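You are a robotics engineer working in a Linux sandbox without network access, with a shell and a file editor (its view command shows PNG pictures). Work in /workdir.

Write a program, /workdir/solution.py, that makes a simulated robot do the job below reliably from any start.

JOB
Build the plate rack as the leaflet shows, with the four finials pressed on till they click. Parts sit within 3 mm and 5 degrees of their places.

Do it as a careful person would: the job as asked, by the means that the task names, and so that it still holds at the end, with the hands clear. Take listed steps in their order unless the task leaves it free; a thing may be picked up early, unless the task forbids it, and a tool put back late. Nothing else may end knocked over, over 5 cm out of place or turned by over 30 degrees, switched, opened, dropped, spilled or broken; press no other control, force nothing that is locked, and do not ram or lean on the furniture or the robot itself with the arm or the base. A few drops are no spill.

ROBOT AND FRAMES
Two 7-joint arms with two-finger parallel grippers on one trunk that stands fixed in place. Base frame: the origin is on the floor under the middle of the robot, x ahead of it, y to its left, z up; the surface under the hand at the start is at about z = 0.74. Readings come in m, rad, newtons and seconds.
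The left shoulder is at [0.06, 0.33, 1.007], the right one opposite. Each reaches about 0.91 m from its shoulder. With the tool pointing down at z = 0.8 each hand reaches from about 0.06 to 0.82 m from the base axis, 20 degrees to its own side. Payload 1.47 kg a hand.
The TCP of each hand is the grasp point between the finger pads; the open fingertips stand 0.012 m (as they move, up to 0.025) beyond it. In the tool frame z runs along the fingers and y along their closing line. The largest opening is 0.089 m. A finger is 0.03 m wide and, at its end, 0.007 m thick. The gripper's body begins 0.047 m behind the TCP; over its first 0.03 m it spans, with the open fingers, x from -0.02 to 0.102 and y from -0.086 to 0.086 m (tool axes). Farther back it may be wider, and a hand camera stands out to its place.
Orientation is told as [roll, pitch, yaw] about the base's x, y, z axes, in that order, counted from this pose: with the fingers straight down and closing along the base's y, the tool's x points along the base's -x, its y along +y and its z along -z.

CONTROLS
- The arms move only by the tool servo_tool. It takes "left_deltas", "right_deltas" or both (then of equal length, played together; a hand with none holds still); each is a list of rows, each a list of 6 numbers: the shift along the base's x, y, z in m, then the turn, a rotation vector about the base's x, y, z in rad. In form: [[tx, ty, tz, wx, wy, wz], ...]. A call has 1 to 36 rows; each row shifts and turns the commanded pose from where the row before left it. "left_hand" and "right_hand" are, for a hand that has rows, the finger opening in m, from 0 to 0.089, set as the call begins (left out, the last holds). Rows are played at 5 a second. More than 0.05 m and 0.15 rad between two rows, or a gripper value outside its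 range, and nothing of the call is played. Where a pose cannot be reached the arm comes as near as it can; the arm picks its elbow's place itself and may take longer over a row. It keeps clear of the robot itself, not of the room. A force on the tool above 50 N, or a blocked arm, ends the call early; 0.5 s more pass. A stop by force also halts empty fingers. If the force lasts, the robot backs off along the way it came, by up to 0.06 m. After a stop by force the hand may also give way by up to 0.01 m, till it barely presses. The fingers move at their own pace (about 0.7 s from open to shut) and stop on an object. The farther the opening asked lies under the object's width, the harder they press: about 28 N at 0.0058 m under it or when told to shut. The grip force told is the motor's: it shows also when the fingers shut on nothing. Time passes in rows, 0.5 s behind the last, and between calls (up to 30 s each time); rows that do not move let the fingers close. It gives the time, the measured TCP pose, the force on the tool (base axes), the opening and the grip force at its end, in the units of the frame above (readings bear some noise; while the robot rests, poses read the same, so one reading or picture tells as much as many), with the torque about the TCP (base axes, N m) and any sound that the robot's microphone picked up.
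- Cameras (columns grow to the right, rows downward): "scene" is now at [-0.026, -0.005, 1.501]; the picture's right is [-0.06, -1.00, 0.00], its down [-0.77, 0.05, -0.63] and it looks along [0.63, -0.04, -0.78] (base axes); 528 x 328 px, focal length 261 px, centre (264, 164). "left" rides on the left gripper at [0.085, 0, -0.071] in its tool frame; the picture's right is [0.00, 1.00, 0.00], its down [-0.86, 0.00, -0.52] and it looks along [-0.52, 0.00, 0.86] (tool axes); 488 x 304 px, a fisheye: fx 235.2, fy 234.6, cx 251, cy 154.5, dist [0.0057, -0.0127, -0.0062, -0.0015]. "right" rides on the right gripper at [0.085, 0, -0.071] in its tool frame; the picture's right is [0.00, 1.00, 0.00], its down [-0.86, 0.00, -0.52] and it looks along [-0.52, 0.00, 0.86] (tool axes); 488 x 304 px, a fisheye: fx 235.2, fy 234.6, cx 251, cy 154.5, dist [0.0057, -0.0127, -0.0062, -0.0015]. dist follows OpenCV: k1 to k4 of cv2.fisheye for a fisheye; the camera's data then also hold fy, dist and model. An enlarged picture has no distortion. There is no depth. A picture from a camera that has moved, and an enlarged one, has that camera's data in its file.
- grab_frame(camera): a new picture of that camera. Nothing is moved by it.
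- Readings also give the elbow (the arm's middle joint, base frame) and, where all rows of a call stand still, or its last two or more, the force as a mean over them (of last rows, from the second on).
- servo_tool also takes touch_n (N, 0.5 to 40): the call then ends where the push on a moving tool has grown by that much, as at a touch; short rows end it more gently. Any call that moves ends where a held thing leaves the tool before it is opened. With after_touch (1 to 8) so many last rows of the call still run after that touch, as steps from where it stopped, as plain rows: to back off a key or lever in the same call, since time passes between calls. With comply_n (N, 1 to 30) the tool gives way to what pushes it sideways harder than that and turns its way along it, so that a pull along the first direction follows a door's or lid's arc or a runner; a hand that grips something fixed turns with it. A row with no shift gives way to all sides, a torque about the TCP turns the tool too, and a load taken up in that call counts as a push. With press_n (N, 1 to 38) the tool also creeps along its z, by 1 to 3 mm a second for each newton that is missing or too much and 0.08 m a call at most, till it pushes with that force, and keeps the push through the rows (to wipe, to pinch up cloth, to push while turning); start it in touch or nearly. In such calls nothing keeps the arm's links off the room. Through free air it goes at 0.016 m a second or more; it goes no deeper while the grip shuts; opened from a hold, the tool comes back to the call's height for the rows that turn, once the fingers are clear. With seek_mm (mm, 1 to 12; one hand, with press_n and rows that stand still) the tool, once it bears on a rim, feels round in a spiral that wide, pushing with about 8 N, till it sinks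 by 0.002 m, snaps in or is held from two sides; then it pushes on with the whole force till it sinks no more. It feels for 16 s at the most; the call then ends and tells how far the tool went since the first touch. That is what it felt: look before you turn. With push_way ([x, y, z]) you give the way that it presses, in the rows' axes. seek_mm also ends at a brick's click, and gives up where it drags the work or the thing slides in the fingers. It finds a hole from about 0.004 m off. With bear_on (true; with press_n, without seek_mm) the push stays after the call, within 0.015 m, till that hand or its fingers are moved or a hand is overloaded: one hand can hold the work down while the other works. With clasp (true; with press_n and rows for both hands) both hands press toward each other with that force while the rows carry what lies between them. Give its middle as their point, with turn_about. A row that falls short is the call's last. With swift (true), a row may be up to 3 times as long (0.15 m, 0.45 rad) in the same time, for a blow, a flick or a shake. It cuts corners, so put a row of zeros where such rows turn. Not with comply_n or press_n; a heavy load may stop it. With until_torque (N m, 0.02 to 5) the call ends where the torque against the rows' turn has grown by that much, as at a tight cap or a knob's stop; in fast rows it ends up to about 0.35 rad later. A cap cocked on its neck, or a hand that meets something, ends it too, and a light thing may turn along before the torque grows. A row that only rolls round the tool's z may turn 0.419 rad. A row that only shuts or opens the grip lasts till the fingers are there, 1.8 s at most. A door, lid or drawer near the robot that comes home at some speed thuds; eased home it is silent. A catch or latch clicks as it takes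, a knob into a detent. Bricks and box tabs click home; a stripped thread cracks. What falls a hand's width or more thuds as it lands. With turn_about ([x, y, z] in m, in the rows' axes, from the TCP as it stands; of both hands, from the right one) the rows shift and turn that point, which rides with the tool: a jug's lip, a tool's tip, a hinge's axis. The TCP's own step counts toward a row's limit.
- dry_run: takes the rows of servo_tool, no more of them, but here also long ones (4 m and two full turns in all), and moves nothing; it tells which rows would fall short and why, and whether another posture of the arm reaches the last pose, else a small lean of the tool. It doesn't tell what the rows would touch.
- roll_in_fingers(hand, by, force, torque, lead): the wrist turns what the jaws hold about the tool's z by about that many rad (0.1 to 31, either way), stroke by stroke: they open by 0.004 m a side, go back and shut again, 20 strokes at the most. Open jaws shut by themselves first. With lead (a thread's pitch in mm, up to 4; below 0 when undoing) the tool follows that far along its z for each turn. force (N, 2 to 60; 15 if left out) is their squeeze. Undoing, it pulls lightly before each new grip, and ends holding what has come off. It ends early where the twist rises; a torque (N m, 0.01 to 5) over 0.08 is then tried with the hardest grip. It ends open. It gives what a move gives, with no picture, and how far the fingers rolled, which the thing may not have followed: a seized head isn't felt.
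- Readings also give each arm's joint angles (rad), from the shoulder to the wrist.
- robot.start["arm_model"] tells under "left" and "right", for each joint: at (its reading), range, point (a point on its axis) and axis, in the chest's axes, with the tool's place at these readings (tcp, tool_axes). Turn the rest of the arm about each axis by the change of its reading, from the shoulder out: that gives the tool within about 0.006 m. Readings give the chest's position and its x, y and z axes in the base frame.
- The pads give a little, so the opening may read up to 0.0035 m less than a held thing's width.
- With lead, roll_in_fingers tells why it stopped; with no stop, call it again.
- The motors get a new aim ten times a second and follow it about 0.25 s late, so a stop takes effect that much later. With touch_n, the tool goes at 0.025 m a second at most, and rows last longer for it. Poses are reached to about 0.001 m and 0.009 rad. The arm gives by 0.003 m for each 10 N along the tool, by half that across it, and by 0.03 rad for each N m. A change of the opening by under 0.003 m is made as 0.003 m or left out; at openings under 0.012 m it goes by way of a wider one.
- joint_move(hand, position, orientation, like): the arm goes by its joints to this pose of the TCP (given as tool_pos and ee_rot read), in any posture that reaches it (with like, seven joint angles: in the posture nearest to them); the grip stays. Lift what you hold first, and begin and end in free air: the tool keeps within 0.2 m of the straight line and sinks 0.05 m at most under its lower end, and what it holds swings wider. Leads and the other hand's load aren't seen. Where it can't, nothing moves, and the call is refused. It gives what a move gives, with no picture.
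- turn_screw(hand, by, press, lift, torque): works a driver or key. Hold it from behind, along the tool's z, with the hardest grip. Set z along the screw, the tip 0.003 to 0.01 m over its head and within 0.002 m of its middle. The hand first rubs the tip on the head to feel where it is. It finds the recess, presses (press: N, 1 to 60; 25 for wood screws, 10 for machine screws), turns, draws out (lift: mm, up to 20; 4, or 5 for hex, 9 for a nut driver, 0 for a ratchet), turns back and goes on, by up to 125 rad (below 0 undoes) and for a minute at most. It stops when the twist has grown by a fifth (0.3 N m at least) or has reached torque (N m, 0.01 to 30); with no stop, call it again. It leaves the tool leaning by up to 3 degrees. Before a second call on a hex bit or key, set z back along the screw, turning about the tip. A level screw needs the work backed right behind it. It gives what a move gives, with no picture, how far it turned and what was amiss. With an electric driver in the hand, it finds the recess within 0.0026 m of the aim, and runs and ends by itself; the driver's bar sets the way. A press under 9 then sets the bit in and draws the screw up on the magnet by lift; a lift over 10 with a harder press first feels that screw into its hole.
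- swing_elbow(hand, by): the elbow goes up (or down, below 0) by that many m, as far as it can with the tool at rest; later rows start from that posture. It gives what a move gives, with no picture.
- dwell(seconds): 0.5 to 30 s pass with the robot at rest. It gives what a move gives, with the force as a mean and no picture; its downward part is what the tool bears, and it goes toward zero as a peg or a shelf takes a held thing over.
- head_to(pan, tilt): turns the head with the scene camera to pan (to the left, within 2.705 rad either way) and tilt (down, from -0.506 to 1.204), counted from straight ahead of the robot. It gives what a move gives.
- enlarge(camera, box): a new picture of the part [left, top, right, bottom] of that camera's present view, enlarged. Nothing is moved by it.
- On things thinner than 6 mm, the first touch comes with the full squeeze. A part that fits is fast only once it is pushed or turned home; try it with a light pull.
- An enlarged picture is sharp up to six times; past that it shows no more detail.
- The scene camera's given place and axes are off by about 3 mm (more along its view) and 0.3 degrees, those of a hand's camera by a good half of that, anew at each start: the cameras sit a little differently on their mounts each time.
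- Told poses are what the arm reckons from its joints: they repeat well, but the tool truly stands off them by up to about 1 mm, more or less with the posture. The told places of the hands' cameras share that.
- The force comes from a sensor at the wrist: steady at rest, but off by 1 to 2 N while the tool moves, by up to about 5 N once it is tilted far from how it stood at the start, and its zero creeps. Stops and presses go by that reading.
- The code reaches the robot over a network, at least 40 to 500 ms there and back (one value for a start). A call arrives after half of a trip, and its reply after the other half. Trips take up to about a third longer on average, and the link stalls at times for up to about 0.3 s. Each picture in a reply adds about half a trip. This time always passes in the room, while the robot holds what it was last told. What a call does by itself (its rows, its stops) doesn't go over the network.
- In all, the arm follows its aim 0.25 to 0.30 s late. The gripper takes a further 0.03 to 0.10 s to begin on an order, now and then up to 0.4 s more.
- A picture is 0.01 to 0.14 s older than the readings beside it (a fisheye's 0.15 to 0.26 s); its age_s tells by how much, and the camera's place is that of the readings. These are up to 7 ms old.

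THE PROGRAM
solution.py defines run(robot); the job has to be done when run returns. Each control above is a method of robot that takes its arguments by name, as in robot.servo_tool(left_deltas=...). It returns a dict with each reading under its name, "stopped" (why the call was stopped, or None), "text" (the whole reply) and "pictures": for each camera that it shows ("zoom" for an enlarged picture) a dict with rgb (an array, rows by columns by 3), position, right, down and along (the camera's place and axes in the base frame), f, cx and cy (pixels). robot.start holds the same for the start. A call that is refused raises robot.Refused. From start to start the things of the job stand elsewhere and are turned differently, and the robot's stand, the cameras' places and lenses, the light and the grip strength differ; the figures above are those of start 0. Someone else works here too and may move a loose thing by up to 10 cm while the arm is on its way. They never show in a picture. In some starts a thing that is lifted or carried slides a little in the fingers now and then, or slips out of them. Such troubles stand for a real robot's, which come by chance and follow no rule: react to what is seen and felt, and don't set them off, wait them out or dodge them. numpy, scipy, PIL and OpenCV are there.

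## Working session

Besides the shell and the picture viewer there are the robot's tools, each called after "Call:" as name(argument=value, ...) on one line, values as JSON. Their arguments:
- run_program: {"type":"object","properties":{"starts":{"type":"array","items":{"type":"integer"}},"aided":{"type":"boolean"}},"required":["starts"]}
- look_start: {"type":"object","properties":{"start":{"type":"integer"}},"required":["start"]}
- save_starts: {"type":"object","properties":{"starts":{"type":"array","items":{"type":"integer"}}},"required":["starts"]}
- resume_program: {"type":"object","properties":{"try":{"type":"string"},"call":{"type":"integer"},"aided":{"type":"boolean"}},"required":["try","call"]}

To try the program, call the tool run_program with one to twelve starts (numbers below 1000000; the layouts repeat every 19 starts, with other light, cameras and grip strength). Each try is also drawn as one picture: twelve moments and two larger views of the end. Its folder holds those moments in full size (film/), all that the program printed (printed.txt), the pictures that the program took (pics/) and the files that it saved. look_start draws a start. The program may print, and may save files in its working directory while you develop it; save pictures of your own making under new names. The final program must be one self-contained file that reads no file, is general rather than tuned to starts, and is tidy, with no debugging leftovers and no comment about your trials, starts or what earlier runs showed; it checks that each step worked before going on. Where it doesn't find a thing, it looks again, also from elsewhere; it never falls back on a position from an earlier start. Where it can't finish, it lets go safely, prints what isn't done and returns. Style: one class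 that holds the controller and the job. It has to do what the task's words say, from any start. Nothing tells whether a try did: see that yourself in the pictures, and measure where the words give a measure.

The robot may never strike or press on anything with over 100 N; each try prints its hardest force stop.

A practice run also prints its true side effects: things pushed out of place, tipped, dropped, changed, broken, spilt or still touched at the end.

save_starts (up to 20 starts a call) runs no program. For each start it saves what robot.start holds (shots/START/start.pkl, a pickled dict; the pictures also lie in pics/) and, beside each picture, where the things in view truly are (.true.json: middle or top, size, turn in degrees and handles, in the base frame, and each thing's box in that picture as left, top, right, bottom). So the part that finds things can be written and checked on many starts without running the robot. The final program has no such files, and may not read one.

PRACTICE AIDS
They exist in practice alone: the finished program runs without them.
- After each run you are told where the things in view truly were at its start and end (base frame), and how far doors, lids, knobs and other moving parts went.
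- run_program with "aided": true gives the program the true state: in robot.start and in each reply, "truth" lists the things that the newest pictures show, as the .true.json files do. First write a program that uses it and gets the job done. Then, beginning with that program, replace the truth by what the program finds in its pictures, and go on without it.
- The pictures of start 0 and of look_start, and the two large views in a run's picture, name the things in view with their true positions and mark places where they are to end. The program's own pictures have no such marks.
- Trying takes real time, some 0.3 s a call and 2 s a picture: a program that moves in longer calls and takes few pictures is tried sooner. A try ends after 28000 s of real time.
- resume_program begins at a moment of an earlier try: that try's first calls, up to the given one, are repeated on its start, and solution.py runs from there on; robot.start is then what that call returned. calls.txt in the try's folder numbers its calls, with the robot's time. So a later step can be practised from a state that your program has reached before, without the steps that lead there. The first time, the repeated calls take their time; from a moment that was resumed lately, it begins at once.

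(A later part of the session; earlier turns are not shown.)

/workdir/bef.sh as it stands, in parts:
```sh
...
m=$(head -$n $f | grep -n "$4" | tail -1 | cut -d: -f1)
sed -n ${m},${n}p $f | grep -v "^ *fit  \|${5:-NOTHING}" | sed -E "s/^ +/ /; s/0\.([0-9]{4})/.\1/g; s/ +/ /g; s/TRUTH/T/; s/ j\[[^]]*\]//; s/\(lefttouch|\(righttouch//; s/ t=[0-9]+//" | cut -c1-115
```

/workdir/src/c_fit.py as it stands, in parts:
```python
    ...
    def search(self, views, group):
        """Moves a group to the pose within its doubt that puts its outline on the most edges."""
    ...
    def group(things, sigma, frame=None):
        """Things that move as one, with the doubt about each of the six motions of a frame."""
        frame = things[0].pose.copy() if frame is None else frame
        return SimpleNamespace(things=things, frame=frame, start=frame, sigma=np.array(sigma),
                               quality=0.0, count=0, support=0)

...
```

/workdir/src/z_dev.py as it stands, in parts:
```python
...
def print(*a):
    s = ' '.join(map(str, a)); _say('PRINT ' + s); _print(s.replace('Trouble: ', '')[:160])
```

```bash
cd /workdir && sed -n '1071,1084p' runs/027_start129/calls.txt | tr '\n' ';'; echo; grep -c joint_move runs/027_start12*/calls.txt; grep -n "def survey" -A32 src/d_find.py; python3 - <<'E'
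import re,glob,numpy as np
# distribution of j5 and j3 in ordinary runs
for run in ('026','027'):
    j=[]
    for f in glob.glob(f'/workdir/runs/{run}_*/trace.txt'):
        for l in open(f):
            m=re.search(r' j\[([^\]]*)\]',l)
            if m: j.append(eval(m.group(1)))
    j=np.array(j); print(run,len(j),np.histogram(abs(j[:,4]),[0,.5,1,1.3,1.6,1.9,2.2,2.5,2.8,3.2])[0])
E
cat kin.py | head -60
```

```text
1071 1792.6 s servo_tool;1072 1796.9 s servo_tool;1073 1797.6 s grab_frame;1074 1797.8 s enlarge;1075 1798.1 s enlarge;1076 1798.3 s enlarge;1077 1798.6 s enlarge;1078 1798.8 s enlarge;1079 1799.1 s enlarge;1080 1804.7 s servo_tool;1081 1805.6 s servo_tool;1082 1806.5 s servo_tool;1083 1809.3 s servo_tool;1084 1811.0 s servo_tool;
runs/027_start122/calls.txt:5
runs/027_start123/calls.txt:5
runs/027_start124/calls.txt:6
runs/027_start125/calls.txt:5
runs/027_start126/calls.txt:8
runs/027_start127/calls.txt:4
runs/027_start128/calls.txt:5
runs/027_start129/calls.txt:5
207:    def survey(self):
208-        """Looks over the whole table with the head camera, both arms aside."""
209-        self.use(None)
210-        self.lens['scene'] = self.robot.grab_frame(camera='scene')['pictures']['scene']
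211-        views = [self.view_of('scene', self.lens['scene'])]
212-        for near, far in ((0.3, 0.62), (0.56, 0.98)):
213-            for middle in (0.42, 0.0, -0.42):
214-                views.append(self.look('scene', [(x, middle + y, self.table)
215-                                                 for x in (near, far) for y in (-0.23, 0.23)]))
216-        top = self.top_view(views)
217-        top.views = views[1:]
218-        self.top = top
219-        self.map_table(top)
220-        if self.base is None or not self.refit(top.views, self.rack_group(0.005)):
221-            self.find_base(top)
222-        self.check_known(top.views)
223-        if self.site is None:
224-            self.find_missing(top)
225-
226-    def rack(self):
227-        return [self.base] + [thing for thing in self.things
228-                              if thing.state in ('built', 'started') and thing is not self.base]
229-
230-    def rack_group(self, doubt=0.002):
231-        return self.group(self.rack(), (doubt, doubt, FIXED, FIXED, FIXED, 5 * doubt))
232-
233-    def loose_group(self, part):
234-        """A loose part with the freedom that its way of lying leaves it."""
235-        if part.kind in BOARDS:
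236-            return self.group([part], (0.006, 0.003, 0.006, 0.08, 0.03, 0.015))
237-        if part.state == 'stored':
238-            return self.group([part], (0.0015, 0.0015, 0.0003, 0.008, 0.008, FIXED))
239-        swing = (0.2 if part.kind == 'finial' else 0.03) if off_kilter(part) else FIXED
026 7121 [5774 1143   49   84   28   14    5    5   19]
027 7862 [6391 1158   96   40   27   47   34   36   33]
import numpy as np, pickle
from scipy.spatial.transform import Rotation as Rot
class Arm:
    def __init__(s,m,chest):
        s.at=np.array(m['at']);s.rng=np.array(m['range']);s.pt=np.array(m['point'])+chest;s.ax=np.array(m['axis']);s.ax/=np.linalg.norm(s.ax,axis=1)[:,None]
        s.tcp=np.array(m['tcp'])+chest; s.R=np.array(m['tool_axes']).T
    def fk(s,q):
        R=np.eye(3);t=np.zeros(3);P=[];A=[]
        for i in range(7):
            p=R@s.pt[i]+t;a=R@s.ax[i];P.append(p);A.append(a)
            Ri=Rot.from_rotvec(a*(q[i]-s.at[i])).as_matrix()
            R=Ri@R;t=Ri@(t-p)+p
        return R@s.tcp+t,R@s.R,np.array(P),np.array(A)
if __name__=='__main__':
    np.set_printoptions(precision=4,suppress=True)
    for k in (0,1):
      st=pickle.load(open(f'shots/{k}/start.pkl','rb'))
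      for h in('left','right'):
        a=Arm(st['arm_model'][h],np.array([0,0,1.007]))
        p,R,P,A=a.fk(np.zeros(7));print(h,p,'\n',R,'\n',np.c_[P,A])
```

```bash
cd /workdir && show(){ f=runs/$1/trace.txt; n=$(grep -n "$2" $f | sed -n ${3}p | cut -d: -f1); sed -n $((n-$4)),$((n+$5))p $f | grep -v "^ *fit  \|things\|survey\|WORD" | sed -E "s/^ +/ /; s/0\.([0-9]{3})[0-9]/.\1/g; s/ +/ /g; s/\(lefttouch|\(righttouch//; s/ t=[0-9]+//; s/hand out of reach.*/OOR/; s/TRUTH/T/; s/take=.*//" | cut -c1-125; }; show 027_start122 "cannot hold" 1 18 1; echo; show 027_start127 "did not close" 1 12 0; echo;  show 027_start128 "did not close" 1 12 0; echo; show 027_start124 "missed the holes" 1 9 0; echo; show 027_start126 "cannot be made out" 1 22 0;  show 027_start126 "did not reach" 1 8 0
```

```text
 fit ov112 base q0.84 n1078 d[-0.1 0.1 -0. 0. -0. -0.4]
 fit ov113 dowel q0.85 n77 d[ 0. -0.1 -0. 1. -0.9 0. ]
add_part strip
 pick strip@[.612 -.335 .749 y2.9 l0.4] [.685 .019 .863 y84.2 l0.0] plan(right c=0.34 o=0.048 w=0.028 
 #1053 l n19 [.249 .559 1.0491 h28.9 t-0.2] F[-0.4 -0.2 -1. ] o0.0 j[-0.2, -0.7, -0.5, 2.3, -0.3] 
 #1054 r n14 [.567 -.337 .821 h3.4 t-0.1] F[0. 0.3 1.3] o.047 j[-0.2, 0.3, 0.2, 2.1, -0.1] 
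 check_part right strip@[.612 -.335 .749 y2.9 l0.4]
 fit ov114 strip q0.94 n205 d[-1.2 0.1 3.1 -4.7 0.9 -2.6]
 #1057 r n1 [.566 -.337 .814 h2.9 t-0.1] F[-0.2 0.3 1.3] o.047 j[-0.2, 0.3, 0.2, 2.1, -0.1] 
 #1058 r n11 T3.5 [.566 -.337 .774 h2.9 t-0.1] F[0.2 0.4 1.4] o.047 j[-0.2, 0.4, 0.2, 2.1, -0.1] 
 #1059 r n1 [.566 -.337 .774 h2.9 t-0.1] F[-0.1 0.5 1.9] o.028 j[-0.2, 0.4, 0.2, 2.1, -0.1] 
 T strip [ 0.611 -0.335 0.791] y3 t0 [0.787, 0.795]
 #1060 r n5 [.566 -.337 .809 h2.9 t-0.1] F[0.4 0.4 0.7] o.028 j[-0.2, 0.3, 0.2, 2.1, -0.1] 
 insert (.000,-.050,.123)
 align
 T strip [0.685 0.02 0.896] y84 t1 [0.891, 0.901]
 #1061 r n18 [.681 -.025 .915 h84.2 t-0.6] F[-0.1 0.2 0.9] o.028 j[0.3, 1.0, 0.4, 0.8, -0.3] 
 fit ov115 base q0.87 n1205 d[ 0.4 -0.5 0. 0. -0. 0.2] | strip q0.92 n233 d[ 0.2 -0.2 0.3 0.2 -1.9 3.3]
PRINT Trouble: the hand cannot hold the strip over its place.
recover

 shift_aside strip@[.546 -.332 .748 y167.5 l43.1]
 pick strip@[.546 -.332 .748 y167.5 l43.1] [.544 -.390 .739 y0.0 l0.0] plan(right c=0.09 o=0.048 w=0.028 
 #788 r n22 [.486 -.323 .811 h-12.3 t0.1] F[0.3 0.3 0.3] o0.048 j[0.1, 0.1, -0.1, 2.4, 0.0] 
 #789 r n3 [.487 -.322 .813 h-12.3 t0.2] F[0.2 0.4 0.3] o0.048 j[0.1, 0.1, -0.1, 2.4, 0.0] 
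 check_part right strip@[.546 -.332 .748 y167.5 l43.1]
 fit ov113 strip q0.93 n204 d[-0.6 1.3 1. 3.6 2. 5.7]
 #792 r n1 [.487 -.324 .803 h-12.3 t0.7] F[0.4 0.4 0.2] o0.048 j[0.1, 0.1, -0.1, 2.4, 0.0] 
 #793 r n11 T3.5 [.488 -.323 .763 h-12.3 t0.7] F[0. 0.5 0.8] o0.048 j[0.1, 0.2, -0.1, 2.4, 0.0] STOP 11  
 #794 r n1 [.488 -.323 .764 h-12.3 t0.7] F[0.1 0.3 0.3] o0.048 j[0.1, 0.2, -0.1, 2.4, 0.0] 
 #795 r n1 [.488 -.323 .765 h-12.3 t0.7] F[0.4 0.8 1.5] o.007 j[0.1, 0.2, -0.1, 2.4, 0.0] 
 #796 r n1 [.488 -.323 .765 h-12.3 t0.7] F[0.3 0.6 0.3] o.047 j[0.1, 0.2, -0.1, 2.4, 0.0] 
PRINT Trouble: the fingers did not close on a strip.

 fit ov127 base q0.87 n1208 d[-0.3 -0.1 -0. 0. 0. -0.5]
 fit ov128 strip q0.95 n218 d[-0.1 0. -1.6 0.4 4.7 -0. ]
add_part strip
 shift_aside strip@[.599 -.434 .749 y165.2 l41.8]
 pick strip@[.599 -.434 .749 y165.2 l41.8] [.590 -.510 .740 y0.0 l0.0] plan(right c=0.09 o=0.048 w=0.028 
 #1159 r n20 [.540 -.422 .813 h-14.5 t0.0] F[-0.1 -0.1 0. ] o0.048 j[-0.5, 0.3, 0.3, 2.2, -0.1] 
 check_part right strip@[.599 -.434 .749 y165.2 l41.8]
 fit ov129 strip q0.90 n212 d[ 1.1 0.7 0.9 -4.7 -3.2 -6.1]
 #1162 r n1 [.539 -.423 .805 h-15.0 t-0.4] F[0.2 0. 0.1] o0.048 j[-0.5, 0.3, 0.3, 2.2, -0.2] 
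 #1163 r n11 T3.5 [.539 -.423 .764 h-15.0 t-0.4] F[ 0.1 -0.1 0.1] o0.048 j[-0.5, 0.4, 0.3, 2.2, -0.2] 
 #1164 r n1 [.539 -.423 .764 h-15.0 t-0.4] F[ 0. -0.9 0.8] o.008 j[-0.5, 0.4, 0.3, 2.2, -0.2] 
 #1165 r n1 [.539 -.423 .763 h-14.8 t-0.4] F[-0.1 -0.1 0. ] o.047 j[-0.5, 0.4, 0.3, 2.2, -0.2] 
PRINT Trouble: the fingers did not close on a strip.

 =True
 slide_base [-.134 -.060 0. ]
 #80 l n17 [.249 .560 1.0499 h28.7 t-0.2] F[-0.2 0.5 0.2] o.034 j[-0.4, -0.7, -0.3, 2.3, -0.2] 
 #81 r n24 [.650 .122 .833 h13.0 t34.4] F[ 0.1 -0.5 -0.2] o.043 j[-1.9, -1.0, 2.4, 1.5, 0.5] 
 fit ov017 base q0.99 n329 d[-0.6 0.3 -0. 0. 0. -5. ]
 T base [0.644 0.136 0.751] y-77 t0 [0.74, 0.762]
 #84 r n5 [.650 .121 .804 h13.0 t34.4] F[ 0.2 -0.3 -0.1] o.043 j[-1.9, -1.0, 2.5, 1.5, 0.5] 
 #85 r n13 T3.0 [.650 .121 .790 h13.0 t34.4] F[ 0.2 -0.7 0.1] o.043 j[-2.0, -1.0, 2.5, 1.5, 0.5] STOP 11  
PRINT Trouble: the fingers missed the holes of the base.

 lay_flat post@[.599 .057 .774 y-40.5 l90.1] (ns,ns,ns)
 fit ov052 post q0.98 n386 d[ 0. -0. 0. -0. 0. 0.1]
 fit ov053 post q0.97 n386 d[-0. -0. -0. 0. -0. 0.1]
 =True
 pick post@[.599 .057 .774 y-40.5 l90.0] [.542 -.203 .748 y112.5 l0.0] plan(left c=2.07 o=0.033 w=0.013 
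 #162 l n20 [.516 -.039 .843 h-130.5 t-27.1] F[-0.2 0. -0.3] o.032 j[1.1, 0.6, -0.3, 1.7, -0.4] 
 check_part left post@[.599 .057 .774 y-40.5 l90.0]
 fit ov054 post q0.88 n124 d[ 0.6 -1. 0. -0. 0. -1.7]
 #165 l n2 [.517 -.041 .833 h-130.9 t-27.1] F[-0.4 0. -0.2] o.032 j[1.1, 0.6, -0.3, 1.7, -0.4] 
 #166 l n11 T3.5 [.517 -.041 .792 h-131.0 t-27.1] F[-0.2 0. -0.3] o.032 j[1.0, 0.7, -0.3, 1.7, -0.4] 
 #167 l n1 [.517 -.040 .792 h-131.0 t-27.1] F[-0.1 -0.1 -0.3] o.012 j[1.0, 0.7, -0.3, 1.7, -0.4] 
 T post [0.557 0.005 0.809] y140 t90 [0.793, 0.825]
 #168 l n5 [.517 -.040 .827 h-131.0 t-27.1] F[-0.2 -0.2 -0.7] o.012 j[1.1, 0.6, -0.3, 1.7, -0.4] 
 insert (-.125,.050,.008)
 align
 T post [ 0.542 -0.204 0.844] y-69 t0 [0.777, 0.91]
 #169 l n30 [.529 -.189 .904 h-48.3 t62.9] F[ 0.4 -1.8 -1.7] o.012 j[1.3, 0.6, -0.5, 1.7, 2.8] 
 fit ov055 base q0.51 n100 d[-0.2 0.5 0. 0. 0. -1.6] | post q0.53 n38 d[ 1.2 -0.2 2.6 -0. 35.9 -0.1]
 T post [ 0.538 -0.2 0.838] y-69 t2 [0.772, 0.905]
 #172 l n3 [.527 -.188 .899 h-48.3 t60.7] F[ 0.1 -1.7 -1.6] o.012 j[1.3, 0.6, -0.4, 1.7, 2.7] 
 fit ov056 base q0.51 n91 d[-0.4 -0.1 0. 0. 0. -1.3] | post q0.45 n42 d[ 0.7 -0. 0.3 -1. -3.6 -1.8]
 fit ov057 base q0.41 n121 d[-0.6 -0.2 0. 0. 0. -2.5] | post q0.51 n47 d[ 8.9 -0. 4.7 0.9 312.9 1.6]
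PRINT Trouble: the post in the hand and the rack cannot be made out.
 T post [0.32 0.536 0.841] y106 t0 [0.775, 0.907]
 #200 l n5 [.321 .534 .911 h128.2 t20.1] F[-0.2 -0.3 0. ] o.012 j[-0.1, 0.2, -0.3, 2.1, 2.8] 
 insert (-.125,.050,.008)
 align
 T post [ 0.514 -0.117 0.856] y-51 t0 [0.79, 0.922]
 #201 l n28 [.512 -.116 .926 h-28.4 t20.2] F[ 0.1 -0.8 -1.1] o.012 j[0.7, 1.1, 0.6, 0.4, 2.5] left OOR
 #202 l n5 [.512 -.117 .926 h-28.3 t20.4] F[ 0.2 -0.9 -1. ] o.012 j[0.7, 1.1, 0.6, 0.5, 2.5] left OOR
 #203 l n5 [.512 -.118 .926 h-28.8 t20.5] F[ 0.2 -0.7 -1. ] o.012 j[0.7, 1.1, 0.6, 0.4, 2.5] left OOR
PRINT Trouble: the left hand did not reach its place.
```

```bash
cd /workdir; ls; wc -l src/*.py; cat build.py; cat rep.py
```

```text
bef.sh
build.py
data
dcol.py
dd.py
depth.py
dpl.py
drop.py
dshow.py
dst.py
dst2.py
dstat.py
dv.py
dv2.py
e1.py
e2.py
e3.py
e4.py
ed1.py
ed10.py
ed11.py
ed12.py
ed13.py
ed14.py
ed15.py
ed16.py
ed2.py
ed3.py
ed4.py
ed5.py
ed6.py
ed7.py
ed8.py
ed9.py
ev.sh
forces.py
hv.py
inject.py
inject2.py
inject3.py
inject4.py
inject5.py
kin.py
l1.txt
l2.txt
lib0.py
m.png
m0.png
m1.png
m2.png
mkres.py
mock.py
mock2.py
mont.py
n1.py
n2.py
n3.py
n4.py
o0.png
o9.png
pics
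pre.sh
probe1.py
rep.py
runs
seg.sh
shots
show.py
sol_off.py
solution.py
src
src_bak_ctx5
src_bak_ctx6
src_bak_ctx7
src_bak_ctx8
src_bak_ctx9
start0
t1.py
t2.py
t3.py
t4.py
t5.py
t6.py
t7.py
t8.py
tr.sh
trace.txt
vt.py
world.py
   509 src/a_head.py
   196 src/b_ctrl.py
   191 src/c_fit.py
   268 src/d_find.py
   255 src/d_stray.py
   370 src/e_plan.py
   636 src/f_job.py
   105 src/z_dev.py
  2530 total
import sys
s=''.join(open(f'src/{n}.py').read() for n in ('a_head','b_ctrl','c_fit','d_find','d_stray','e_plan','f_job'))
if len(sys.argv)>1:
    s+="\n_TRACE='survey calibrate make_room choose_site slide_base pick set_down shift_aside put_away dig_out poke lay_flat nudge nudge_way align insert add_part recover check_part check_seat tamp press_home sway_of find_seated finish straighten settle inspect scout hunt find_stray'.split()\n"+open('src/z_dev.py').read()
    for f in sys.argv[2:]: s+=open(f).read()
open('solution.py','w').write(s)
compile(s,'solution.py','exec')
def rep(f,*pairs):
    p=f'/workdir/src/{f}.py'; s=open(p).read()
    for a,b in zip(pairs[::2],pairs[1::2]):
        assert s.count(a)==1,(f,s.count(a),a)
        s=s.replace(a,b)
    open(p,'w').write(s)
def cut(f,start,end,new):
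    p=f'/workdir/src/{f}.py'; s=open(p).read()
    a=s.index(start); b=s.index(end,a+1) if end else len(s)
    open(p,'w').write(s[:a]+new+s[b:])
```

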